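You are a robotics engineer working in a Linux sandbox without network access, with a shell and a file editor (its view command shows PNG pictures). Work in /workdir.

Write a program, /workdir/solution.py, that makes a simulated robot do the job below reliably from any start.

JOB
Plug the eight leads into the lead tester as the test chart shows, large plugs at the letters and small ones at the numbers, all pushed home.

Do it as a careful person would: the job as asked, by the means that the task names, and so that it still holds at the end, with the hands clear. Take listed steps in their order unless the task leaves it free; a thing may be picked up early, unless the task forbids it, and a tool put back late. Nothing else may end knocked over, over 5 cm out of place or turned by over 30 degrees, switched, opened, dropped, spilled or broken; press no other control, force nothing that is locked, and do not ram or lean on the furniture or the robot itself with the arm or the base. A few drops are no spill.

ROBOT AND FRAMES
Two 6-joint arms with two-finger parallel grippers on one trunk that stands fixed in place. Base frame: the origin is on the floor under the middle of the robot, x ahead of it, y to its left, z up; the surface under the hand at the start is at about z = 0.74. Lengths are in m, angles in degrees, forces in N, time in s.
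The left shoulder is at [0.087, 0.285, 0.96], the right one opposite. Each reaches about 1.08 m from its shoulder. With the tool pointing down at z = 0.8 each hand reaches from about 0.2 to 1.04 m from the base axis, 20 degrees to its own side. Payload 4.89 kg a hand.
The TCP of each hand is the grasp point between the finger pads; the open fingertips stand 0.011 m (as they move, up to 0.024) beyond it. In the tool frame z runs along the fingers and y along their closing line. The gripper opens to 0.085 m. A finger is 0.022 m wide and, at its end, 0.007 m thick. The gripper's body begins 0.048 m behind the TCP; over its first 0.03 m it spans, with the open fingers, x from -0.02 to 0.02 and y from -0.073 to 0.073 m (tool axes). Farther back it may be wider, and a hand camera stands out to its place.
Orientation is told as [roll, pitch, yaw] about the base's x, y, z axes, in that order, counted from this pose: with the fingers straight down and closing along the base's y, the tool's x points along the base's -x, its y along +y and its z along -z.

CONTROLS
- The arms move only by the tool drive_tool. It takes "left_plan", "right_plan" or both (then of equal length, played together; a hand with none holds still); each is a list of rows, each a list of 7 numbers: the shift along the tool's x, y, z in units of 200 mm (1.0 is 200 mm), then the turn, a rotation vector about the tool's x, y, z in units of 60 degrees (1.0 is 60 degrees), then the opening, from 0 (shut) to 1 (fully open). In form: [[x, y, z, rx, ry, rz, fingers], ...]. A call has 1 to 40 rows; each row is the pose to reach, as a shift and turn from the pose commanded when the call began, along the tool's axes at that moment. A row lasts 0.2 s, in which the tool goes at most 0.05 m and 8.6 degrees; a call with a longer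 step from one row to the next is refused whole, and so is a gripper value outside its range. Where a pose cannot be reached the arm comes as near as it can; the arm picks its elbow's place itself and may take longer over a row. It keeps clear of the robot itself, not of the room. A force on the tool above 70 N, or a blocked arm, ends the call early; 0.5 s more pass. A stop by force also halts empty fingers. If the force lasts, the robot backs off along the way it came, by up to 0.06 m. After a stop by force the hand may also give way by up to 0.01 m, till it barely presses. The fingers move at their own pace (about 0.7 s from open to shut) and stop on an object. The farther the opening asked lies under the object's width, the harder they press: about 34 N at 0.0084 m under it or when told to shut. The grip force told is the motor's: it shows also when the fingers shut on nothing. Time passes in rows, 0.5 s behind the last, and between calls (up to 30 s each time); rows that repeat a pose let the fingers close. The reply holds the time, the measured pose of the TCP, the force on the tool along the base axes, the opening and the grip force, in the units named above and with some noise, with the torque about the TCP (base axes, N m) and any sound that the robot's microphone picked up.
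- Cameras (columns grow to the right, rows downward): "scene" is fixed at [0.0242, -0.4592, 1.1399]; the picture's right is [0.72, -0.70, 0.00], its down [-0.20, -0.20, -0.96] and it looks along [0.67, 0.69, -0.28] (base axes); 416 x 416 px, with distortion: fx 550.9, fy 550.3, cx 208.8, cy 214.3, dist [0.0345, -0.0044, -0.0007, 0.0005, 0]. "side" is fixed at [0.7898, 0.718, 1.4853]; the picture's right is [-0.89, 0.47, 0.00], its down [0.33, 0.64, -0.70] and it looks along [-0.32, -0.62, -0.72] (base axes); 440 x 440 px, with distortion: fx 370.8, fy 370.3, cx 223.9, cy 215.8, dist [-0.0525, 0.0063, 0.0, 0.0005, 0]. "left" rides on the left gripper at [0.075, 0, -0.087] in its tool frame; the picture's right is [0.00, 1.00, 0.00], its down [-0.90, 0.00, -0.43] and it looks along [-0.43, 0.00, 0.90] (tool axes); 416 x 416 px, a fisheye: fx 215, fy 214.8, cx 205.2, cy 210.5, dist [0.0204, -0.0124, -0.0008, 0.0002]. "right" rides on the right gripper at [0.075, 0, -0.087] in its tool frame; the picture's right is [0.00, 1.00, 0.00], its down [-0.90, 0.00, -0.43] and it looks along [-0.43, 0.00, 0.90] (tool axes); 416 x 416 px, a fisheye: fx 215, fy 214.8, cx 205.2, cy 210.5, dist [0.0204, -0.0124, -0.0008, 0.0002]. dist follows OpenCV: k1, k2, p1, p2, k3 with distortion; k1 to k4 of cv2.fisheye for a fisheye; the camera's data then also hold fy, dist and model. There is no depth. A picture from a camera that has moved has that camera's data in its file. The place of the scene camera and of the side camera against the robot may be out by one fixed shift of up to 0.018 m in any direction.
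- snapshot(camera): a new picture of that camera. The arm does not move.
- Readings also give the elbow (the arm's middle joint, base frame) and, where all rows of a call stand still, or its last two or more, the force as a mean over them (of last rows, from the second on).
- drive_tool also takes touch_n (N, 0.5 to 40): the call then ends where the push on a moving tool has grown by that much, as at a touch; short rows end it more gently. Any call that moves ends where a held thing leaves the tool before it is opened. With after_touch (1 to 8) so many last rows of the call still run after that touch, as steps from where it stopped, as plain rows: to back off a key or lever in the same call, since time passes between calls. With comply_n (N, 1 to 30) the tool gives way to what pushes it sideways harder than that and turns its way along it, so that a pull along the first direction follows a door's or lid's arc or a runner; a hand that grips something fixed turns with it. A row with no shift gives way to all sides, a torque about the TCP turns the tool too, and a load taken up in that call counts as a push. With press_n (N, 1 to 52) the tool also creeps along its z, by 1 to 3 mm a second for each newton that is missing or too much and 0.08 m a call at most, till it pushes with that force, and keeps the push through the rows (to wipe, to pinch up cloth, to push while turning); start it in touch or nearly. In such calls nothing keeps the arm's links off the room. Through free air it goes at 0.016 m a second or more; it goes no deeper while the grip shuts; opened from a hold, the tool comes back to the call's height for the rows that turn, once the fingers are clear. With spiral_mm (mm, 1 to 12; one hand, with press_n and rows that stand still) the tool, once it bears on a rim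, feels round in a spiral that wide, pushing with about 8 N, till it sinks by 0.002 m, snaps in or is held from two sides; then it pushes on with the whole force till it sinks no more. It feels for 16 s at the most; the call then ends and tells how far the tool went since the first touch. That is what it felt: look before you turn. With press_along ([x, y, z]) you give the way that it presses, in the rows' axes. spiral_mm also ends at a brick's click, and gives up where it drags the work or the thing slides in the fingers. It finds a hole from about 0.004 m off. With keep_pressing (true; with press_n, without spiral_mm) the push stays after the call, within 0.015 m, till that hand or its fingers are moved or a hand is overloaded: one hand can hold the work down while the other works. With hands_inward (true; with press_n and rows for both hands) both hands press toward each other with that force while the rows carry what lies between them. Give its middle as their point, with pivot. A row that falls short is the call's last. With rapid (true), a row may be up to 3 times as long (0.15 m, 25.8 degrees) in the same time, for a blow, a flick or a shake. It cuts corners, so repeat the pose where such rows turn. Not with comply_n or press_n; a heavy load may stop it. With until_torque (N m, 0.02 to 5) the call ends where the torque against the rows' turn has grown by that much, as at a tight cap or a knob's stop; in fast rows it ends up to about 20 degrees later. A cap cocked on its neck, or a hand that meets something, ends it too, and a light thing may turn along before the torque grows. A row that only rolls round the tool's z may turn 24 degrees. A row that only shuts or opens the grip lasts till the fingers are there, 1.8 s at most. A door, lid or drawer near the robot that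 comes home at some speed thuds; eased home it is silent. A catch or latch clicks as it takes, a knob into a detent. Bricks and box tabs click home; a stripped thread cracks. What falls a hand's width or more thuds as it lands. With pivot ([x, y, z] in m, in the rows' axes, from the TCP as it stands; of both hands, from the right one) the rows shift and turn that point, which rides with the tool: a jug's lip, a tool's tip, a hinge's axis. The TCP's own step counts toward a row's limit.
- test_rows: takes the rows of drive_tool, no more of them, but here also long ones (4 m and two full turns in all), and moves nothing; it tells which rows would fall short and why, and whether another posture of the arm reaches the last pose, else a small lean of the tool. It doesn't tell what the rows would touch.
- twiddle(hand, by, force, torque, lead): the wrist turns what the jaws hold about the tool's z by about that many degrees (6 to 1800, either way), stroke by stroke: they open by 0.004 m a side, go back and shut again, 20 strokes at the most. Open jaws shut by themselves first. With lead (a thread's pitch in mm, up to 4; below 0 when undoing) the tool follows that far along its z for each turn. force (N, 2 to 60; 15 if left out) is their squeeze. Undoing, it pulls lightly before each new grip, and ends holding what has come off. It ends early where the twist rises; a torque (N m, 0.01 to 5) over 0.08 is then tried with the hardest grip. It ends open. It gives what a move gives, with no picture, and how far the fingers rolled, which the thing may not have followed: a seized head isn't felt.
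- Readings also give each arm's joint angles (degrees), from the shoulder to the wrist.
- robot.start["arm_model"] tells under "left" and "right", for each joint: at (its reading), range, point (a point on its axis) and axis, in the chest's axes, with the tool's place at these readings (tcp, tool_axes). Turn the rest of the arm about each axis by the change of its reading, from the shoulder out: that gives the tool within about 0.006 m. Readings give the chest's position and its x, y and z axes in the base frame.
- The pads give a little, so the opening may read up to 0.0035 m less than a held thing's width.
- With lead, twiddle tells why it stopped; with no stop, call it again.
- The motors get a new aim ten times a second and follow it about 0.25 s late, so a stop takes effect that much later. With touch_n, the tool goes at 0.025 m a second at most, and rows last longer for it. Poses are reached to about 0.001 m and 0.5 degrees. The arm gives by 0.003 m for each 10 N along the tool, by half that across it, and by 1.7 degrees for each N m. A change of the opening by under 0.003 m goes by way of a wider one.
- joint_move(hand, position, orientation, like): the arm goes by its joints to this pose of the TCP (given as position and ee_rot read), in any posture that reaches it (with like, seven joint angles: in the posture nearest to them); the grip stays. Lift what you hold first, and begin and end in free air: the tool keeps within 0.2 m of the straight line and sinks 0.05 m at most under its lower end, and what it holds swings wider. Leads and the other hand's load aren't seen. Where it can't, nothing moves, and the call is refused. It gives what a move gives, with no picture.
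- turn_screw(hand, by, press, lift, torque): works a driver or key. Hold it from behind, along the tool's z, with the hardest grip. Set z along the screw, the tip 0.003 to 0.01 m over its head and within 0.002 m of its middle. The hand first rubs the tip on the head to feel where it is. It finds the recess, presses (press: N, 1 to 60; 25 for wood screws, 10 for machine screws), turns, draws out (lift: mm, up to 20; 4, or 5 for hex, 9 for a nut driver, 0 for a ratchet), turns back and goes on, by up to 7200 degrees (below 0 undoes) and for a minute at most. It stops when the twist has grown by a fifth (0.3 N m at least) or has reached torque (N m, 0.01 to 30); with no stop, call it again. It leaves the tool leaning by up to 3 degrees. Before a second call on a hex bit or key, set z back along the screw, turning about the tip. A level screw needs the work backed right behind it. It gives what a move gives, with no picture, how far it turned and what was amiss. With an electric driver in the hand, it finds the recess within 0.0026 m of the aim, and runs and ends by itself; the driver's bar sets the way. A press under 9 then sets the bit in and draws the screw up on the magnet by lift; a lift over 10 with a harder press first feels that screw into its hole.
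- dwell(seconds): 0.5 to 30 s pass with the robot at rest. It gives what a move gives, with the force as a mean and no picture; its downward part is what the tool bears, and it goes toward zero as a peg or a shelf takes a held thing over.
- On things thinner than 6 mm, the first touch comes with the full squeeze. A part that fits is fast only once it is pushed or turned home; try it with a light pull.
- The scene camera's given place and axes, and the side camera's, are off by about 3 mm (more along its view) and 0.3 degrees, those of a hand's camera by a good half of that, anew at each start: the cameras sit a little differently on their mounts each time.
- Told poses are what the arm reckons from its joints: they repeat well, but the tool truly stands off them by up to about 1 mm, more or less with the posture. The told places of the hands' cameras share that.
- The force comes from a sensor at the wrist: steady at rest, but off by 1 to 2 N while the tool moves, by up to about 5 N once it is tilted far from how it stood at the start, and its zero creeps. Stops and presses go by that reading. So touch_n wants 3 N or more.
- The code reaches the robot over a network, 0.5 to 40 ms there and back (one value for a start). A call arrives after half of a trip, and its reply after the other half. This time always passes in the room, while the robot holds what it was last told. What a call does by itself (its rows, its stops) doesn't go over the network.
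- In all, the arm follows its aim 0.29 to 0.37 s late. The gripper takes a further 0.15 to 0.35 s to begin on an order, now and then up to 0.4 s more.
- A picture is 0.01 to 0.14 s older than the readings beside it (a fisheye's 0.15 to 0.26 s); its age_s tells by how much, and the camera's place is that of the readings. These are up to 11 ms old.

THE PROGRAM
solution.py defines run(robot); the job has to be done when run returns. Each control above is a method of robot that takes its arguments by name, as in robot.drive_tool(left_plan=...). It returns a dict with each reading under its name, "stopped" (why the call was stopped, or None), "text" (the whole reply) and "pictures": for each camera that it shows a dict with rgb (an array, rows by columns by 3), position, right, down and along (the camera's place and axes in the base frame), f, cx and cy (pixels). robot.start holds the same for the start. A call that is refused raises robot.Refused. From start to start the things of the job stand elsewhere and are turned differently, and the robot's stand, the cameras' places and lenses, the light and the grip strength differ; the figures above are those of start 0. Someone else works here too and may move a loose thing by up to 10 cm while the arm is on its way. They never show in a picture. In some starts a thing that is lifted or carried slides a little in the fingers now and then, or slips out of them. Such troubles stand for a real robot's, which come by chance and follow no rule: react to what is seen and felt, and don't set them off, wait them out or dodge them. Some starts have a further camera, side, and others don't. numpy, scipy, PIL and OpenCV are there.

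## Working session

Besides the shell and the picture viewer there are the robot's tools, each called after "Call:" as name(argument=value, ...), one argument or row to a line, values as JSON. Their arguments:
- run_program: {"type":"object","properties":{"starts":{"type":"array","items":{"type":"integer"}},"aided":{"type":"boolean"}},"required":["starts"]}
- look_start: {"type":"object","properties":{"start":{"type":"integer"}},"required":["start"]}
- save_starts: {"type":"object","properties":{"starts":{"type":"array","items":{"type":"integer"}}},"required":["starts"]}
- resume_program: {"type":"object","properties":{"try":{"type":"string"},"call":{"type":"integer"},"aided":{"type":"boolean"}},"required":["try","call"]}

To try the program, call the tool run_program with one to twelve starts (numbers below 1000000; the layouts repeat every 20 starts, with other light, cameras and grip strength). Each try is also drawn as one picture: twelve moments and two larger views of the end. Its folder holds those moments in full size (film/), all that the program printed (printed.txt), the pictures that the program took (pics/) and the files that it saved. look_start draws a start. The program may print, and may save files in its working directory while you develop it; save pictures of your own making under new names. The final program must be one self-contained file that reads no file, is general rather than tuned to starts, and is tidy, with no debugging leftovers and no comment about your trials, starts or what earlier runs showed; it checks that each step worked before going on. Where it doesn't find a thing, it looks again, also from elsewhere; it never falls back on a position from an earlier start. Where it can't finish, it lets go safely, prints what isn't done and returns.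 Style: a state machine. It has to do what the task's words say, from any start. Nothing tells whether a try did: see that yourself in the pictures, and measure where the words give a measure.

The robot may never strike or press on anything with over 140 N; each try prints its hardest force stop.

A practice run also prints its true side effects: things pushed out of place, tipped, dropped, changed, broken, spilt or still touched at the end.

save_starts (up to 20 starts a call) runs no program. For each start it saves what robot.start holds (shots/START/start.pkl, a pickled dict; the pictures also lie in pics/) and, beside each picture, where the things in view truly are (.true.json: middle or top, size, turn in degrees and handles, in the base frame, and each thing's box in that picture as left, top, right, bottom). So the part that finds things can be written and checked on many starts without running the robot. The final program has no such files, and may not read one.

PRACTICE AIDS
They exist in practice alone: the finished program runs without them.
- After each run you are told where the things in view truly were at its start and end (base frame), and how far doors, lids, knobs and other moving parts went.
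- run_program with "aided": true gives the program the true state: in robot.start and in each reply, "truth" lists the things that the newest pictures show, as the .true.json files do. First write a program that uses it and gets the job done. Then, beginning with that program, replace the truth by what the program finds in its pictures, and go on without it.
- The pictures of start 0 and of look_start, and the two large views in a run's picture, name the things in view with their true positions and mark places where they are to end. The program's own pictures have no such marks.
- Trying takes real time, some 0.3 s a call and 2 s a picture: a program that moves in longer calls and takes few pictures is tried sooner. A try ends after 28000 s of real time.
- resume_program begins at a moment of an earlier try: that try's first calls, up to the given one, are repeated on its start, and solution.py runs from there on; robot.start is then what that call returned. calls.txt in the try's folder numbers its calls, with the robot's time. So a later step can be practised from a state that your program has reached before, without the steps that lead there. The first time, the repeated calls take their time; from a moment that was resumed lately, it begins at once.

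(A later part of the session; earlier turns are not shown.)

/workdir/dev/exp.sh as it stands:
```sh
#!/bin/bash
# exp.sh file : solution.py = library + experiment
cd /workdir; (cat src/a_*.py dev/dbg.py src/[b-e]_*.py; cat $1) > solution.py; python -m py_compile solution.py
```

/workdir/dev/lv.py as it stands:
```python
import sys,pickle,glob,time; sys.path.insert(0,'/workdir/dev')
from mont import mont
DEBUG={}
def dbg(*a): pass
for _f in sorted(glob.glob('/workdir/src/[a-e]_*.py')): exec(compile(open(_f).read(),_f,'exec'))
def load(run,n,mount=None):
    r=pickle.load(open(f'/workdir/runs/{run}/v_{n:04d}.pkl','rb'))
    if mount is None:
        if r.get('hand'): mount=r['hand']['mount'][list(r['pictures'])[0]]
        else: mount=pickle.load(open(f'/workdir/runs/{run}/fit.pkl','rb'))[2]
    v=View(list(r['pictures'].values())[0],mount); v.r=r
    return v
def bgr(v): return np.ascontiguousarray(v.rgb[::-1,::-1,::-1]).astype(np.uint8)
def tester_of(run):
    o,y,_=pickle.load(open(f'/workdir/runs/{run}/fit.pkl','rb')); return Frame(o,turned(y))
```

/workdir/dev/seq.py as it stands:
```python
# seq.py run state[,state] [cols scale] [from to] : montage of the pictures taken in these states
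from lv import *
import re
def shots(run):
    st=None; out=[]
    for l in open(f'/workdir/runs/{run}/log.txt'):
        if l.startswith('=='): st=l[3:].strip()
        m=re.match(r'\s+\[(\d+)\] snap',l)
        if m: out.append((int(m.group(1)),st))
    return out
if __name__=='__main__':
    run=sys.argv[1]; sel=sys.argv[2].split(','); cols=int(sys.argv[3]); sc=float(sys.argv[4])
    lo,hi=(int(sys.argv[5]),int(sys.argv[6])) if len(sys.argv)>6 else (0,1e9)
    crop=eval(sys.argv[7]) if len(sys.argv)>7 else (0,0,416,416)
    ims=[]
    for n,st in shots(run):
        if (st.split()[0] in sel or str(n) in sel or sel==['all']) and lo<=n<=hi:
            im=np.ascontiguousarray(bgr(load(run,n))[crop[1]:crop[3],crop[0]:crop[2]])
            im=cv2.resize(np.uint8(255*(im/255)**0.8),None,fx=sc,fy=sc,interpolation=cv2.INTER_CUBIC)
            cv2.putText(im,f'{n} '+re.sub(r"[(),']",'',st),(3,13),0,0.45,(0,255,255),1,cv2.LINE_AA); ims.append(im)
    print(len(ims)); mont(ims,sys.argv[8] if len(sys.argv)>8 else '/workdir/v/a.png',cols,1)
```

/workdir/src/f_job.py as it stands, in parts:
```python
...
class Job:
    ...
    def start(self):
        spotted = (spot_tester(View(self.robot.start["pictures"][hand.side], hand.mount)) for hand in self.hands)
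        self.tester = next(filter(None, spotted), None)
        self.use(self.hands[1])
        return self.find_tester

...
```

Call:
run_program(
  starts=[20,21,22,23,24,25,26,27,28,29],
)

```text
start 20: the program ran to its end; ended at 56 s after 34 calls; force stops 0; side effects: none; picture: runs/013_start20/film.png
truly, at the start (base frame, m): red test lead middle [0.59, 0.415, 0.743]; red lead large plug middle [0.692, 0.405, 0.747], turned -114.0 degrees; red lead small plug middle [0.635, 0.398, 0.746], turned -114.0 degrees; orange test lead middle [0.514, -0.019, 0.743]; orange lead large plug middle [0.61, -0.041, 0.747], turned -128.0 degrees; orange lead small plug middle [0.553, -0.035, 0.746], turned -128.0 degrees; yellow test lead middle [0.425, 0.184, 0.743]; yellow lead large plug middle [0.525, 0.208, 0.747], turned -83.0 degrees; yellow lead small plug middle [0.48, 0.172, 0.746], turned -83.0 degrees; green test lead middle [0.435, 0.012, 0.743]; green lead large plug middle [0.534, 0.038, 0.747], turned -82.0 degrees; green lead small plug middle [0.49, 0.001, 0.746], turned -82.0 degrees; blue test lead middle [0.492, 0.466, 0.743]; blue lead large plug middle [0.594, 0.456, 0.747], turned -102.0 degrees; blue lead small plug middle [0.54, 0.437, 0.746], turned -102.0 degrees; purple test lead middle [0.426, 0.102, 0.743]
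truly, at the end (base frame, m): red test lead middle [0.59, 0.415, 0.743]; red lead large plug middle [0.692, 0.405, 0.747], turned -114.0 degrees; red lead small plug middle [0.635, 0.398, 0.746], turned -114.0 degrees; orange test lead middle [0.514, -0.019, 0.743]; orange lead large plug middle [0.61, -0.041, 0.747], turned -128.0 degrees; orange lead small plug middle [0.553, -0.035, 0.746], turned -128.0 degrees; yellow test lead middle [0.425, 0.184, 0.743]; yellow lead large plug middle [0.525, 0.208, 0.747], turned -83.0 degrees; yellow lead small plug middle [0.48, 0.172, 0.746], turned -83.0 degrees; green test lead middle [0.435, 0.012, 0.743]; green lead large plug middle [0.534, 0.038, 0.747], turned -82.0 degrees; green lead small plug middle [0.49, 0.001, 0.746], turned -82.0 degrees; blue test lead middle [0.492, 0.466, 0.743]; blue lead large plug middle [0.594, 0.456, 0.747], turned -102.0 degrees; blue lead small plug middle [0.54, 0.437, 0.746], turned -102.0 degrees; purple test lead middle [0.426, 0.102, 0.743]
13 0.9 {'large': [2, 5, 0, 7, 1, 4, 6, 3], 'small': [0, 3, 2, 5, 1, 7, 6, 4]} {}

start 21: the program ran to its end; ended at 59 s after 32 calls; force stops 0; side effects: none; picture: runs/013_start21/film.png
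truly, at the start (base frame, m): red test lead middle [0.586, 0.264, 0.743]; red lead large plug middle [0.685, 0.249, 0.747], turned -122.0 degrees; red lead small plug middle [0.627, 0.25, 0.746], turned -122.0 degrees; orange test lead middle [0.435, -0.187, 0.743]; orange lead large plug middle [0.536, -0.169, 0.747], turned -86.0 degrees; orange lead small plug middle [0.489, -0.202, 0.746], turned -86.0 degrees; yellow test lead middle [0.443, 0.067, 0.743]; yellow lead large plug middle [0.546, 0.065, 0.747], turned -97.0 degrees; yellow lead small plug middle [0.493, 0.042, 0.746], turned -97.0 degrees; green test lead middle [0.446, -0.089, 0.745]; green lead large plug middle [0.547, -0.103, 0.747], turned -101.0 degrees; green lead small plug middle [0.494, -0.119, 0.746], turned -104.0 degrees; blue test lead middle [0.497, 0.315, 0.743]; blue lead large plug middle [0.598, 0.3, 0.747], turned -105.0 degrees; blue lead small plug middle [0.543, 0.283, 0.746], turned -105.0 degrees; purple test lead middle [0.45, -0.041, 0.744]
truly, at the end (base frame, m): red test lead middle [0.586, 0.264, 0.743]; red lead large plug middle [0.685, 0.249, 0.747], turned -122.0 degrees; red lead small plug middle [0.627, 0.25, 0.746], turned -122.0 degrees; orange test lead middle [0.435, -0.187, 0.743]; orange lead large plug middle [0.536, -0.169, 0.747], turned -86.0 degrees; orange lead small plug middle [0.489, -0.202, 0.746], turned -86.0 degrees; yellow test lead middle [0.443, 0.067, 0.743]; yellow lead large plug middle [0.546, 0.065, 0.747], turned -97.0 degrees; yellow lead small plug middle [0.493, 0.042, 0.746], turned -97.0 degrees; green test lead middle [0.446, -0.089, 0.745]; green lead large plug middle [0.547, -0.103, 0.747], turned -101.0 degrees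; green lead small plug middle [0.494, -0.119, 0.746], turned -104.0 degrees; blue test lead middle [0.497, 0.315, 0.743]; blue lead large plug middle [0.598, 0.3, 0.747], turned -105.0 degrees; blue lead small plug middle [0.543, 0.283, 0.746], turned -105.0 degrees; purple test lead middle [0.45, -0.041, 0.744]
16 0.84 {'large': [2, 5, 0, 7, 1, 4, 6, 3], 'small': [0, 3, 2, 5, 1, 7, 6, 4]} {}

start 22: the program ran to its end; ended at 65 s after 33 calls; force stops 0; side effects: none; picture: runs/013_start22/film.png
truly, at the start (base frame, m): red test lead middle [0.519, 0.209, 0.743]; red lead large plug middle [0.617, 0.238, 0.747], turned -80.0 degrees; red lead small plug middle [0.574, 0.2, 0.746], turned -80.0 degrees; orange test lead middle [0.522, -0.262, 0.744]; orange lead large plug middle [0.588, -0.248, 0.747], turned -52.0 degrees; orange lead small plug middle [0.567, -0.301, 0.746], turned -52.0 degrees; yellow test lead middle [0.432, 0.059, 0.743]; yellow lead large plug middle [0.533, 0.041, 0.747], turned -107.0 degrees; yellow lead small plug middle [0.477, 0.026, 0.746], turned -107.0 degrees; green test lead middle [0.431, -0.116, 0.743]; green lead large plug middle [0.531, -0.138, 0.747], turned -109.0 degrees; green lead small plug middle [0.475, -0.151, 0.746], turned -109.0 degrees; blue test lead middle [0.423, 0.316, 0.743]; blue lead large plug middle [0.524, 0.298, 0.747], turned -107.0 degrees; blue lead small plug middle [0.468, 0.283, 0.746], turned -107.0 degrees; purple test lead middle [0.407, -0.03, 0.743]
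truly, at the end (base frame, m): red test lead middle [0.519, 0.209, 0.743]; red lead large plug middle [0.617, 0.238, 0.747], turned -80.0 degrees; red lead small plug middle [0.574, 0.2, 0.746], turned -80.0 degrees; orange test lead middle [0.522, -0.262, 0.744]; orange lead large plug middle [0.588, -0.248, 0.747], turned -52.0 degrees; orange lead small plug middle [0.567, -0.301, 0.746], turned -52.0 degrees; yellow test lead middle [0.432, 0.059, 0.743]; yellow lead large plug middle [0.533, 0.041, 0.747], turned -107.0 degrees; yellow lead small plug middle [0.477, 0.026, 0.746], turned -107.0 degrees; green test lead middle [0.431, -0.116, 0.743]; green lead large plug middle [0.531, -0.138, 0.747], turned -109.0 degrees; green lead small plug middle [0.475, -0.151, 0.746], turned -109.0 degrees; blue test lead middle [0.423, 0.316, 0.743]; blue lead large plug middle [0.524, 0.298, 0.747], turned -107.0 degrees; blue lead small plug middle [0.468, 0.283, 0.746], turned -107.0 degrees; purple test lead middle [0.407, -0.03, 0.743]
16 0.98 {'large': [2, 5, 0, 7, 1, 4, 6, 3], 'small': [0, 3, 2, 5, 1, 7, 6, 4]} {}

start 23: the program ran to its end; ended at 63 s after 32 calls; force stops 0; side effects: none; picture: runs/013_start23/film.png
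truly, at the start (base frame, m): red test lead middle [0.368, 0.241, 0.743]; red lead large plug middle [0.462, 0.199, 0.747], turned -121.0 degrees; red lead small plug middle [0.404, 0.198, 0.746], turned -121.0 degrees; orange test lead middle [0.413, -0.173, 0.743]; orange lead large plug middle [0.511, -0.199, 0.747], turned -112.0 degrees; orange lead small plug middle [0.457, -0.21, 0.746], turned -111.0 degrees; yellow test lead middle [0.338, 0.057, 0.743]; yellow lead large plug middle [0.437, 0.03, 0.747], turned -120.0 degrees; yellow lead small plug middle [0.38, 0.028, 0.746], turned -120.0 degrees; green test lead middle [0.375, -0.12, 0.743]; green lead large plug middle [0.475, -0.1, 0.747], turned -82.0 degrees; green lead small plug middle [0.429, -0.137, 0.746], turned -88.0 degrees; blue test lead middle [0.364, 0.306, 0.743]; blue lead large plug middle [0.454, 0.256, 0.747], turned -126.0 degrees; blue lead small plug middle [0.396, 0.26, 0.746], turned -126.0 degrees; purple test lead middle [0.336, -0.046, 0.743]
truly, at the end (base frame, m): red test lead middle [0.368, 0.241, 0.743]; red lead large plug middle [0.462, 0.199, 0.747], turned -121.0 degrees; red lead small plug middle [0.404, 0.198, 0.746], turned -121.0 degrees; orange test lead middle [0.413, -0.173, 0.743]; orange lead large plug middle [0.511, -0.199, 0.747], turned -112.0 degrees; orange lead small plug middle [0.457, -0.21, 0.746], turned -111.0 degrees; yellow test lead middle [0.338, 0.057, 0.743]; yellow lead large plug middle [0.437, 0.03, 0.747], turned -120.0 degrees; yellow lead small plug middle [0.38, 0.028, 0.746], turned -120.0 degrees; green test lead middle [0.375, -0.12, 0.743]; green lead large plug middle [0.475, -0.1, 0.747], turned -82.0 degrees; green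 lead small plug middle [0.429, -0.137, 0.746], turned -88.0 degrees; blue test lead middle [0.364, 0.306, 0.743]; blue lead large plug middle [0.454, 0.256, 0.747], turned -126.0 degrees; blue lead small plug middle [0.396, 0.26, 0.746], turned -126.0 degrees; purple test lead middle [0.336, -0.046, 0.743]
16 0.85 {'large': [2, 5, 0, 7, 1, 4, 6, 3], 'small': [0, 3, 2, 5, 1, 7, 6, 4]} {}

start 24: the program ran to its end; ended at 58 s after 32 calls; force stops 0; side effects: none; picture: runs/013_start24/film.png
truly, at the start (base frame, m): red test lead middle [0.386, 0.349, 0.743]; red lead large plug middle [0.488, 0.364, 0.747], turned -88.0 degrees; red lead small plug middle [0.44, 0.332, 0.746], turned -88.0 degrees; orange test lead middle [0.431, -0.015, 0.743]; orange lead large plug middle [0.533, -0.028, 0.747], turned -108.0 degrees; orange lead small plug middle [0.477, -0.041, 0.746], turned -108.0 degrees; yellow test lead middle [0.363, 0.22, 0.743]; yellow lead large plug middle [0.459, 0.185, 0.747], turned -116.0 degrees; yellow lead small plug middle [0.402, 0.18, 0.746], turned -116.0 degrees; green test lead middle [0.361, 0.036, 0.743]; green lead large plug middle [0.463, 0.038, 0.747], turned -95.0 degrees; green lead small plug middle [0.412, 0.013, 0.746], turned -95.0 degrees; blue test lead middle [0.446, 0.439, 0.743]; blue lead large plug middle [0.548, 0.446, 0.747], turned -92.0 degrees; blue lead small plug middle [0.498, 0.418, 0.746], turned -92.0 degrees; purple test lead middle [0.403, 0.135, 0.743]
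truly, at the end (base frame, m): red test lead middle [0.386, 0.349, 0.743]; red lead large plug middle [0.488, 0.364, 0.747], turned -88.0 degrees; red lead small plug middle [0.44, 0.332, 0.746], turned -88.0 degrees; orange test lead middle [0.431, -0.015, 0.743]; orange lead large plug middle [0.533, -0.028, 0.747], turned -108.0 degrees; orange lead small plug middle [0.477, -0.041, 0.746], turned -108.0 degrees; yellow test lead middle [0.363, 0.22, 0.743]; yellow lead large plug middle [0.459, 0.185, 0.747], turned -116.0 degrees; yellow lead small plug middle [0.402, 0.18, 0.746], turned -116.0 degrees; green test lead middle [0.361, 0.036, 0.743]; green lead large plug middle [0.463, 0.038, 0.747], turned -95.0 degrees; green lead small plug middle [0.412, 0.013, 0.746], turned -95.0 degrees; blue test lead middle [0.446, 0.439, 0.743]; blue lead large plug middle [0.548, 0.446, 0.747], turned -92.0 degrees; blue lead small plug middle [0.498, 0.418, 0.746], turned -92.0 degrees; purple test lead middle [0.403, 0.135, 0.743]
16 0.92 {'large': [2, 5, 0, 7, 1, 4, 6, 3], 'small': [0, 3, 2, 5, 1, 7, 6, 4]} {}

start 25: the program ran to its end; ended at 60 s after 32 calls; force stops 0; side effects: none; picture: runs/013_start25/film.png
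truly, at the start (base frame, m): red test lead middle [0.524, 0.378, 0.743]; red lead large plug middle [0.626, 0.371, 0.747], turned -100.0 degrees; red lead small plug middle [0.573, 0.35, 0.746], turned -100.0 degrees; orange test lead middle [0.563, -0.083, 0.743]; orange lead large plug middle [0.663, -0.061, 0.747], turned -84.0 degrees; orange lead small plug middle [0.618, -0.096, 0.746], turned -84.0 degrees; yellow test lead middle [0.447, 0.171, 0.743]; yellow lead large plug middle [0.541, 0.213, 0.747], turned -72.0 degrees; yellow lead small plug middle [0.503, 0.17, 0.746], turned -72.0 degrees; green test lead middle [0.443, 0.077, 0.744]; green lead large plug middle [0.519, 0.009, 0.747], turned -135.0 degrees; green lead small plug middle [0.469, 0.032, 0.746], turned -132.0 degrees; blue test lead middle [0.471, 0.46, 0.743]; blue lead large plug middle [0.567, 0.425, 0.747], turned -116.0 degrees; blue lead small plug middle [0.51, 0.42, 0.746], turned -116.0 degrees; purple test lead middle [0.47, 0.097, 0.744]
truly, at the end (base frame, m): red test lead middle [0.524, 0.378, 0.743]; red lead large plug middle [0.626, 0.371, 0.747], turned -100.0 degrees; red lead small plug middle [0.573, 0.35, 0.746], turned -100.0 degrees; orange test lead middle [0.563, -0.083, 0.743]; orange lead large plug middle [0.663, -0.061, 0.747], turned -84.0 degrees; orange lead small plug middle [0.618, -0.096, 0.746], turned -84.0 degrees; yellow test lead middle [0.447, 0.171, 0.743]; yellow lead large plug middle [0.541, 0.213, 0.747], turned -72.0 degrees; yellow lead small plug middle [0.503, 0.17, 0.746], turned -72.0 degrees; green test lead middle [0.443, 0.077, 0.744]; green lead large plug middle [0.519, 0.009, 0.747], turned -135.0 degrees; green lead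 small plug middle [0.469, 0.032, 0.746], turned -132.0 degrees; blue test lead middle [0.471, 0.46, 0.743]; blue lead large plug middle [0.567, 0.425, 0.747], turned -116.0 degrees; blue lead small plug middle [0.51, 0.42, 0.746], turned -116.0 degrees; purple test lead middle [0.47, 0.097, 0.744]
16 0.98 {'large': [2, 5, 0, 7, 1, 4, 6, 3], 'small': [0, 3, 2, 5, 1, 7, 6, 4]} {}

start 26: the program ran to its end; ended at 59 s after 32 calls; force stops 0; side effects: none; picture: runs/013_start26/film.png
truly, at the start (base frame, m): red test lead middle [0.479, 0.325, 0.743]; red lead large plug middle [0.58, 0.342, 0.747], turned -87.0 degrees; red lead small plug middle [0.532, 0.309, 0.746], turned -87.0 degrees; orange test lead middle [0.576, -0.106, 0.748]; orange lead large plug middle [0.669, -0.149, 0.747], turned -123.0 degrees; orange lead small plug middle [0.612, -0.148, 0.746], turned -123.0 degrees; yellow test lead middle [0.494, 0.205, 0.743]; yellow lead large plug middle [0.594, 0.185, 0.747], turned -107.0 degrees; yellow lead small plug middle [0.539, 0.171, 0.746], turned -107.0 degrees; green test lead middle [0.512, 0.016, 0.743]; green lead large plug middle [0.612, 0.035, 0.747], turned -86.0 degrees; green lead small plug middle [0.566, 0.002, 0.746], turned -86.0 degrees; blue test lead middle [0.44, 0.419, 0.743]; blue lead large plug middle [0.541, 0.406, 0.747], turned -104.0 degrees; blue lead small plug middle [0.486, 0.389, 0.746], turned -104.0 degrees; purple test lead middle [0.449, 0.063, 0.743]
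truly, at the end (base frame, m): red test lead middle [0.479, 0.325, 0.743]; red lead large plug middle [0.58, 0.342, 0.747], turned -87.0 degrees; red lead small plug middle [0.532, 0.309, 0.746], turned -87.0 degrees; orange test lead middle [0.576, -0.106, 0.748]; orange lead large plug middle [0.669, -0.149, 0.747], turned -123.0 degrees; orange lead small plug middle [0.612, -0.148, 0.746], turned -123.0 degrees; yellow test lead middle [0.494, 0.205, 0.743]; yellow lead large plug middle [0.594, 0.185, 0.747], turned -107.0 degrees; yellow lead small plug middle [0.539, 0.171, 0.746], turned -107.0 degrees; green test lead middle [0.512, 0.016, 0.743]; green lead large plug middle [0.612, 0.035, 0.747], turned -86.0 degrees; green lead small plug middle [0.566, 0.002, 0.746], turned -86.0 degrees; blue test lead middle [0.44, 0.419, 0.743]; blue lead large plug middle [0.541, 0.406, 0.747], turned -104.0 degrees; blue lead small plug middle [0.486, 0.389, 0.746], turned -104.0 degrees; purple test lead middle [0.449, 0.063, 0.743]
15 0.97 {'large': [2, 5, 0, 7, 1, 4, 6, 3], 'small': [0, 3, 2, 5, 1, 7, 6, 4]} {}

start 27: the program ran to its end; ended at 59 s after 32 calls; force stops 0; side effects: none; picture: runs/013_start27/film.png
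truly, at the start (base frame, m): red test lead middle [0.508, 0.378, 0.743]; red lead large plug middle [0.605, 0.41, 0.747], turned -78.0 degrees; red lead small plug middle [0.563, 0.371, 0.746], turned -78.0 degrees; orange test lead middle [0.431, -0.069, 0.743]; orange lead large plug middle [0.53, -0.091, 0.747], turned -109.0 degrees; orange lead small plug middle [0.474, -0.103, 0.746], turned -109.0 degrees; yellow test lead middle [0.463, 0.21, 0.744]; yellow lead large plug middle [0.558, 0.17, 0.747], turned -120.0 degrees; yellow lead small plug middle [0.5, 0.169, 0.746], turned -117.0 degrees; green test lead middle [0.509, -0.011, 0.743]; green lead large plug middle [0.582, 0.06, 0.747], turned -52.0 degrees; green lead small plug middle [0.562, 0.006, 0.746], turned -52.0 degrees; blue test lead middle [0.322, 0.36, 0.743]; blue lead large plug middle [0.424, 0.37, 0.747], turned -91.0 degrees; blue lead small plug middle [0.375, 0.341, 0.746], turned -91.0 degrees; purple test lead middle [0.447, 0.095, 0.743]
truly, at the end (base frame, m): red test lead middle [0.508, 0.378, 0.743]; red lead large plug middle [0.605, 0.41, 0.747], turned -78.0 degrees; red lead small plug middle [0.563, 0.371, 0.746], turned -78.0 degrees; orange test lead middle [0.431, -0.069, 0.743]; orange lead large plug middle [0.53, -0.091, 0.747], turned -109.0 degrees; orange lead small plug middle [0.474, -0.103, 0.746], turned -109.0 degrees; yellow test lead middle [0.463, 0.21, 0.744]; yellow lead large plug middle [0.558, 0.17, 0.747], turned -120.0 degrees; yellow lead small plug middle [0.5, 0.169, 0.746], turned -117.0 degrees; green test lead middle [0.509, -0.011, 0.743]; green lead large plug middle [0.582, 0.06, 0.747], turned -52.0 degrees; green lead small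 plug middle [0.562, 0.006, 0.746], turned -52.0 degrees; blue test lead middle [0.322, 0.36, 0.743]; blue lead large plug middle [0.424, 0.37, 0.747], turned -91.0 degrees; blue lead small plug middle [0.375, 0.341, 0.746], turned -91.0 degrees; purple test lead middle [0.447, 0.095, 0.743]
16 0.97 {'large': [2, 5, 0, 7, 1, 4, 6, 3], 'small': [0, 3, 2, 5, 1, 7, 6, 4]} {}

start 28: the program ran to its end; ended at 62 s after 32 calls; force stops 0; side effects: none; picture: runs/013_start28/film.png
truly, at the start (base frame, m): red test lead middle [0.413, 0.201, 0.743]; red lead large plug middle [0.513, 0.215, 0.747], turned -104.0 degrees; red lead small plug middle [0.458, 0.198, 0.746], turned -104.0 degrees; orange test lead middle [0.345, -0.204, 0.743]; orange lead large plug middle [0.446, -0.224, 0.747], turned -107.0 degrees; orange lead small plug middle [0.39, -0.238, 0.746], turned -108.0 degrees; yellow test lead middle [0.336, -0.005, 0.743]; yellow lead large plug middle [0.438, -0.016, 0.747], turned -103.0 degrees; yellow lead small plug middle [0.383, -0.035, 0.746], turned -103.0 degrees; green test lead middle [0.304, -0.123, 0.743]; green lead large plug middle [0.401, -0.157, 0.747], turned -116.0 degrees; green lead small plug middle [0.344, -0.163, 0.746], turned -116.0 degrees; blue test lead middle [0.312, 0.202, 0.743]; blue lead large plug middle [0.4, 0.254, 0.747], turned -66.0 degrees; blue lead small plug middle [0.368, 0.207, 0.746], turned -66.0 degrees; purple test lead middle [0.382, -0.087, 0.743]
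truly, at the end (base frame, m): red test lead middle [0.413, 0.201, 0.743]; red lead large plug middle [0.513, 0.215, 0.747], turned -104.0 degrees; red lead small plug middle [0.458, 0.198, 0.746], turned -104.0 degrees; orange test lead middle [0.345, -0.204, 0.743]; orange lead large plug middle [0.446, -0.224, 0.747], turned -107.0 degrees; orange lead small plug middle [0.39, -0.238, 0.746], turned -108.0 degrees; yellow test lead middle [0.336, -0.005, 0.743]; yellow lead large plug middle [0.438, -0.016, 0.747], turned -103.0 degrees; yellow lead small plug middle [0.383, -0.035, 0.746], turned -103.0 degrees; green test lead middle [0.304, -0.123, 0.743]; green lead large plug middle [0.401, -0.157, 0.747], turned -116.0 degrees; green lead small plug middle [0.344, -0.163, 0.746], turned -116.0 degrees; blue test lead middle [0.312, 0.202, 0.743]; blue lead large plug middle [0.4, 0.254, 0.747], turned -66.0 degrees; blue lead small plug middle [0.368, 0.207, 0.746], turned -66.0 degrees; purple test lead middle [0.382, -0.087, 0.743]
16 0.95 {'large': [2, 5, 0, 7, 1, 4, 6, 3], 'small': [0, 3, 2, 5, 1, 7, 6, 4]} {}

start 29: the program ran to its end; ended at 67 s after 32 calls; force stops 0; side effects: none; picture: runs/013_start29/film.png
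truly, at the start (base frame, m): red test lead middle [0.37, 0.241, 0.743]; red lead large plug middle [0.468, 0.21, 0.747], turned -121.0 degrees; red lead small plug middle [0.411, 0.21, 0.746], turned -121.0 degrees; orange test lead middle [0.273, -0.133, 0.743]; orange lead large plug middle [0.367, -0.174, 0.747], turned -120.0 degrees; orange lead small plug middle [0.309, -0.176, 0.746], turned -120.0 degrees; yellow test lead middle [0.33, 0.099, 0.743]; yellow lead large plug middle [0.431, 0.082, 0.747], turned -106.0 degrees; yellow lead small plug middle [0.375, 0.067, 0.746], turned -106.0 degrees; green test lead middle [0.382, -0.145, 0.743]; green lead large plug middle [0.473, -0.133, 0.747], turned -72.0 degrees; green lead small plug middle [0.436, -0.177, 0.746], turned -72.0 degrees; blue test lead middle [0.296, 0.283, 0.743]; blue lead large plug middle [0.395, 0.31, 0.747], turned -81.0 degrees; blue lead small plug middle [0.352, 0.273, 0.746], turned -81.0 degrees; purple test lead middle [0.356, 0.007, 0.743]
truly, at the end (base frame, m): red test lead middle [0.37, 0.241, 0.743]; red lead large plug middle [0.468, 0.21, 0.747], turned -121.0 degrees; red lead small plug middle [0.411, 0.21, 0.746], turned -121.0 degrees; orange test lead middle [0.273, -0.133, 0.743]; orange lead large plug middle [0.367, -0.174, 0.747], turned -120.0 degrees; orange lead small plug middle [0.309, -0.176, 0.746], turned -120.0 degrees; yellow test lead middle [0.33, 0.099, 0.743]; yellow lead large plug middle [0.431, 0.082, 0.747], turned -106.0 degrees; yellow lead small plug middle [0.375, 0.067, 0.746], turned -106.0 degrees; green test lead middle [0.382, -0.145, 0.743]; green lead large plug middle [0.473, -0.133, 0.747], turned -72.0 degrees;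 green lead small plug middle [0.436, -0.177, 0.746], turned -72.0 degrees; blue test lead middle [0.296, 0.283, 0.743]; blue lead large plug middle [0.395, 0.31, 0.747], turned -81.0 degrees; blue lead small plug middle [0.352, 0.273, 0.746], turned -81.0 degrees; purple test lead middle [0.356, 0.007, 0.743]
16 0.97 {'large': [2, 5, 0, 7, 1, 4, 6, 3], 'small': [0, 3, 2, 5, 1, 7, 6, 4]} {}
```

```bash
cd /workdir; grep -h "FIT\|signs" runs/013_start2[0-9]/log.txt | awk '/signs/{printf "%s ",$2; next}{print ""; printf "%s", $0}' | cut -c1-150; cd dev; python seq.py 013_start20 survey 3 1.1 0 99 "(0,0,416,416)" /workdir/v/a.png; grep spot ../runs/013_start20/log.txt | awk '{print}' | cut -c5-90 | head -70 | paste - - | column -t -s$'\t'
```

```text
FIT [26, 26, 24] [0.656  0.1898 0.74  ] -23.27 [-0.1  0.9 -2.1  1.2 -1.9  3.7] 0.340.88 0.9 
FIT [25, 31, 31] [0.6545 0.1885 0.74  ] -23.13 [ 2.   2.1 -0.4 -0.5  3.6  0.8] 0.220.72 0.62 
FIT [26, 25, 24] [ 0.6312 -0.0221  0.74  ] -12.49 [ 1.1  2.4  0.5  7.2  0.1 -0.4] 0.280.86 0.92 
FIT [26, 26, 24] [ 0.6315 -0.0208  0.74  ] -12.44 [ 0.4  1.9  1.4  0.1  1.6 -0.3] 0.160.88 0.93 
FIT [26, 26, 24] [ 0.5944 -0.048   0.74  ] 4.93 [ 0.6 -1.9 -1.6  3.  -1.3  0.7] 0.330.89 0.92 
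FIT [26, 26, 24] [ 0.5956 -0.0468  0.74  ] 4.7 [ 0.5 -0.9  0.5  4.8  1.7 -0.9] 0.190.9 0.93 
FIT [26, 26, 24] [0.5426 0.0367 0.74  ] 5.22 [-1.   1.  -2.2  4.4 -0.3 -1. ] 0.310.89 0.91 
FIT [26, 25, 24] [0.5415 0.0368 0.74  ] 5.46 [ 0.1 -0.2 -0.9  4.   2.   0.8] 0.150.86 0.92 
FIT [26, 26, 24] [0.5604 0.1732 0.74  ] -3.99 [ 1.3  1.9 -0.4  2.8 -1.8 -0.1] 0.330.92 0.91 
FIT [26, 26, 24] [0.5599 0.1749 0.74  ] -4.22 [ 0.9  0.4 -2.7  5.3  2.7  1.4] 0.280.85 0.87 
FIT [26, 26, 24] [0.641  0.1659 0.74  ] 8.21 [0.5 0.3 0.5 1.6 5.2 1.4] 0.330.88 0.91 
FIT [26, 26, 24] [0.6413 0.1673 0.74  ] 8.42 [ 0.3  0.  -1.8  2.   1.   1.5] 0.190.89 0.89 
FIT [26, 26, 24] [0.666  0.1486 0.74  ] -2.52 [ 2.5  0.5 -1.3  1.6  2.3 -3.2] 0.290.87 0.9 
FIT [26, 26, 24] [0.6647 0.1485 0.74  ] -2.52 [1.6 0.4 1.8 2.8 1.9 0.5] 0.210.9 0.93 
FIT [23, 26, 24] [0.634  0.1067 0.74  ] 1.09 [ 2.   1.6 -5.3  1.6 -1.8  0.1] 0.370.91 0.93 
FIT [26, 26, 24] [0.6332 0.1051 0.74  ] 0.84 [ 3.1  0.1 -2.5  3.6  0.6 -2.5] 0.210.89 0.92 
FIT [26, 26, 24] [0.5498 0.0012 0.74  ] -9.82 [ 0.8 -1.1  0.7  5.6  0.   2.1] 0.390.87 0.93 
FIT [26, 26, 24] [0.5498 0.0031 0.74  ] -9.76 [ 0.  -0.3  0.2  6.9  1.2 -1.9] 0.30.9 0.92 
FIT [26, 26, 24] [0.5347 0.0054 0.74  ] -4.75 [-1.   1.8  0.3  4.9  0.6 -0.7] 0.190.88 0.92 
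FIT [26, 26, 24] [0.5347 0.0041 0.74  ] -4.9 [-0.8  0.1 -1.2  2.6  5.3  4.3] 0.150.88 0.92 
5bash: column: command not found
```

View /workdir/v/a.png

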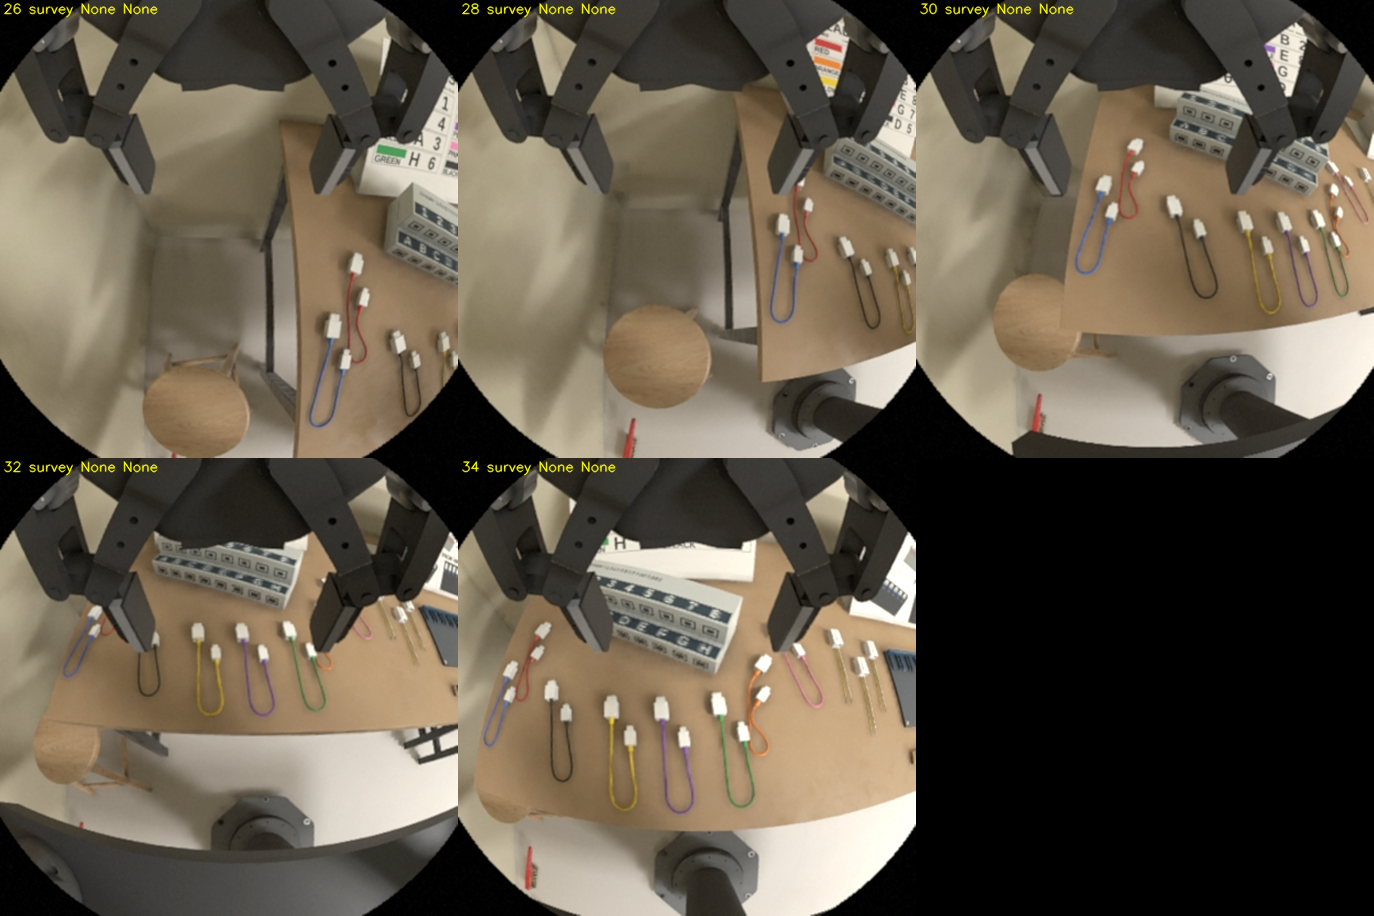

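```bash
cd /workdir; grep -v "spot\|snap" runs/013_start20/log.txt | cut -c1-330 | sed -n 8,34p
```

```text
  [8] t=19.0 (2s) r n=12  p=[0.6082, 0.2082, 0.8722] r=[0.1, -30.0, -24.1] F=[-1.29, 1.04, -0.7] w=0.0852  
FIT [26, 26, 24] [0.656  0.1898 0.74  ] -23.27 [-0.1  0.9 -2.1  1.2 -1.9  3.7] 0.34
== study_chart (None, None)
  [10] t=21.9 (2s) r n=10  p=[0.6389, 0.2447, 1.0558] r=[-0.6, -62.0, 0.5] F=[-1.71, 1.65, 0.85] w=0.0852  
   signs 0.88
   signs 0.9
CHART (array([147., 141., 128.], dtype=float32), {'large': [2, 5, 0, 7, 1, 4, 6, 3], 'small': [0, 3, 2, 5, 1, 7, 6, 4]})
  [12] t=24.7 (3s) r n=28  p=[0.6387, 0.2443, 1.0554] r=[0.1, -7.8, -0.1] F=[-0.2, -0.4, 0.1] w=0.0852  
== find_tester (None, None)
  [13] t=27.0 (2s) l n=13  p=[0.6031, 0.3254, 1.0714] r=[-0.3, -0.5, -16.0] F=[-4.0, 4.9, 0.1] w=0.0852  
== measure_tester (None, None)
  [15] t=31.4 (3s) l n=11  p=[0.5665, 0.3656, 0.9141] r=[0.0, -15.0, -60.7] F=[-0.59, -0.04, -0.38] w=0.0852  
  [17] t=34.6 (3s) l n=15  p=[0.5494, 0.3069, 0.9584] r=[-0.2, -14.9, 23.1] F=[0.1, 0.4, 0.3] w=0.0852  
  [19] t=37.8 (2s) l n=12  p=[0.5635, 0.3371, 0.9755] r=[0.2, -30.0, -21.9] F=[-0.42, -0.13, 1.1] w=0.0852  
FIT [25, 31, 31] [0.6545 0.1885 0.74  ] -23.13 [ 2.   2.1 -0.4 -0.5  3.6  0.8] 0.22
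== study_chart (None, None)
  [21] t=40.6 (2s) l n=10  p=[0.5922, 0.375, 1.1587] r=[-0.4, -62.1, 1.4] F=[-0.97, 0.47, 2.48] w=0.0852  
CHART None
  [23] t=42.2 (1s) l n=4  p=[0.5775, 0.4456, 1.1384] r=[-0.4, -62.1, 1.4] F=[-1.18, 0.29, 2.15] w=0.0852  
   signs 0.72
   signs 0.62
CHART (array([246., 237., 216.], dtype=float32), {'large': [2, 5, 0, 7, 1, 4, 6, 3], 'small': [0, 3, 2, 5, 1, 7, 6, 4]})
== survey (None, None)
  [25] t=45.0 (2s) l n=10  p=[0.6709, 0.6085, 1.0056] r=[-0.2, -0.1, 1.1] F=[-0.37, -0.04, 0.0] w=0.0852  
  [27] t=47.6 (1s) l n=6  p=[0.5005, 0.6121, 1.0053] r=[-0.2, -0.2, 1.1] F=[-0.48, 0.01, -0.41] w=0.0852  
  [29] t=50.8 (2s) l n=8  p=[0.4254, 0.3731, 1.0057] r=[-0.1, -0.1, 1.1] F=[-0.31, -0.77, -0.84] w=0.0852  
  [31] t=53.8 (2s) l n=8  p=[0.3312, 0.1411, 1.0062] r=[-0.1, 0.0, 1.1] F=[-0.3, -0.78, -0.12] w=0.0852  
```

```bash
cd /workdir; cat > dev/x2.py <<'E'

def run(robot):
    robot.start.setdefault("arm_model", {"right": {"point": [[0.087, -0.285, 0]]}}); robot.start.setdefault("chest position", [0, 0, 0])
    def show(r):
        print([l for l in r['text'].split('\n') if not l.startswith(('left', 'right_joint', 'right_elbow','right_torque','right_gr','chest','right joints', 'right_ft','right_width'))], r['stopped'], [k for k in r if not k.startswith(('left','right'))])
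    rows = [[0,0,0,0,-0.13*k,0,1] for k in range(1,9)]
    show(robot.drive_tool(right_plan=[[0,0,0,0,0,0,1]]))
    show(robot.drive_tool(right_plan=[[0,0,0,0,0.13*k,0,1] for k in range(1,9)] + [[0,-0.2*k,0,0,1.04,0,1] for k in range(1,4)]))
    show(robot.drive_tool(right_plan=[[0,0,0,0,0,0,1]]*2))
    show(robot.drive_tool(right_plan=[[0,-0.2,0,0,0,0,1]]*2))
E
dev/exp.sh dev/x2.py
```

```text
(no output)
```

Call:
resume_program(
  try="013_start20",
  call=10,
)

```text
start 20: the program ran to its end; ended at 28 s after 4 calls; force stops 0; side effects: none; picture: runs/014_start20/film.png
truly, at the start (base frame, m): red test lead middle [0.59, 0.415, 0.743]; red lead large plug middle [0.692, 0.405, 0.747], turned -114.0 degrees; red lead small plug middle [0.635, 0.398, 0.746], turned -114.0 degrees; orange test lead middle [0.514, -0.019, 0.743]; orange lead large plug middle [0.61, -0.041, 0.747], turned -128.0 degrees; orange lead small plug middle [0.553, -0.035, 0.746], turned -128.0 degrees; yellow test lead middle [0.425, 0.184, 0.743]; yellow lead large plug middle [0.525, 0.208, 0.747], turned -83.0 degrees; yellow lead small plug middle [0.48, 0.172, 0.746], turned -83.0 degrees; green test lead middle [0.435, 0.012, 0.743]; green lead large plug middle [0.534, 0.038, 0.747], turned -82.0 degrees; green lead small plug middle [0.49, 0.001, 0.746], turned -82.0 degrees; blue test lead middle [0.492, 0.466, 0.743]; blue lead large plug middle [0.594, 0.456, 0.747], turned -102.0 degrees; blue lead small plug middle [0.54, 0.437, 0.746], turned -102.0 degrees; purple test lead middle [0.426, 0.102, 0.743]
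truly, at the end (base frame, m): red test lead middle [0.59, 0.415, 0.743]; red lead large plug middle [0.692, 0.405, 0.747], turned -114.0 degrees; red lead small plug middle [0.635, 0.398, 0.746], turned -114.0 degrees; orange test lead middle [0.514, -0.019, 0.743]; orange lead large plug middle [0.61, -0.041, 0.747], turned -128.0 degrees; orange lead small plug middle [0.553, -0.035, 0.746], turned -128.0 degrees; yellow test lead middle [0.425, 0.184, 0.743]; yellow lead large plug middle [0.525, 0.208, 0.747], turned -83.0 degrees; yellow lead small plug middle [0.48, 0.172, 0.746], turned -83.0 degrees; green test lead middle [0.435, 0.012, 0.743]; green lead large plug middle [0.534, 0.038, 0.747], turned -82.0 degrees; green lead small plug middle [0.49, 0.001, 0.746], turned -82.0 degrees; blue test lead middle [0.492, 0.466, 0.743]; blue lead large plug middle [0.594, 0.456, 0.747], turned -102.0 degrees; blue lead small plug middle [0.54, 0.437, 0.746], turned -102.0 degrees; purple test lead middle [0.426, 0.102, 0.743]
['t: 22.8', 'right_position: [0.6387, 0.245, 1.0557]', 'right_ee_rot: [-0.6, -62.0, 0.4]', 'right_mean force: [-1.88, 1.75, 0.09]'] None ['stopped', 'text', 't', 'chest position', 'chest axes', 'pictures']
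['t: 25.1', 'right_position: [0.6379, 0.2443, 1.0561]', 'right_ee_rot: [0.1, -7.8, -0.1]', 'right hand out of reach, approached as far as the arm can: row 8 (row 8: joint 3 at its end (1 is at the shoulder); short by 0.001 m and 8.0 degrees)'] None ['stopped', 'text', 't', 'chest position', 'chest axes', 'pictures']
['t: 26.3', 'right_position: [0.6382, 0.2442, 1.055]', 'right_ee_rot: [0.0, -7.7, -0.1]', 'right_mean force: [-0.49, 0.29, -0.42]'] None ['stopped', 'text', 't', 'chest position', 'chest axes', 'pictures']
['t: 27.5', 'right_position: [0.6388, 0.2046, 1.0545]', 'right_ee_rot: [0.0, -7.7, -0.1]'] None ['stopped', 'text', 't', 'chest position', 'chest axes', 'pictures']
```

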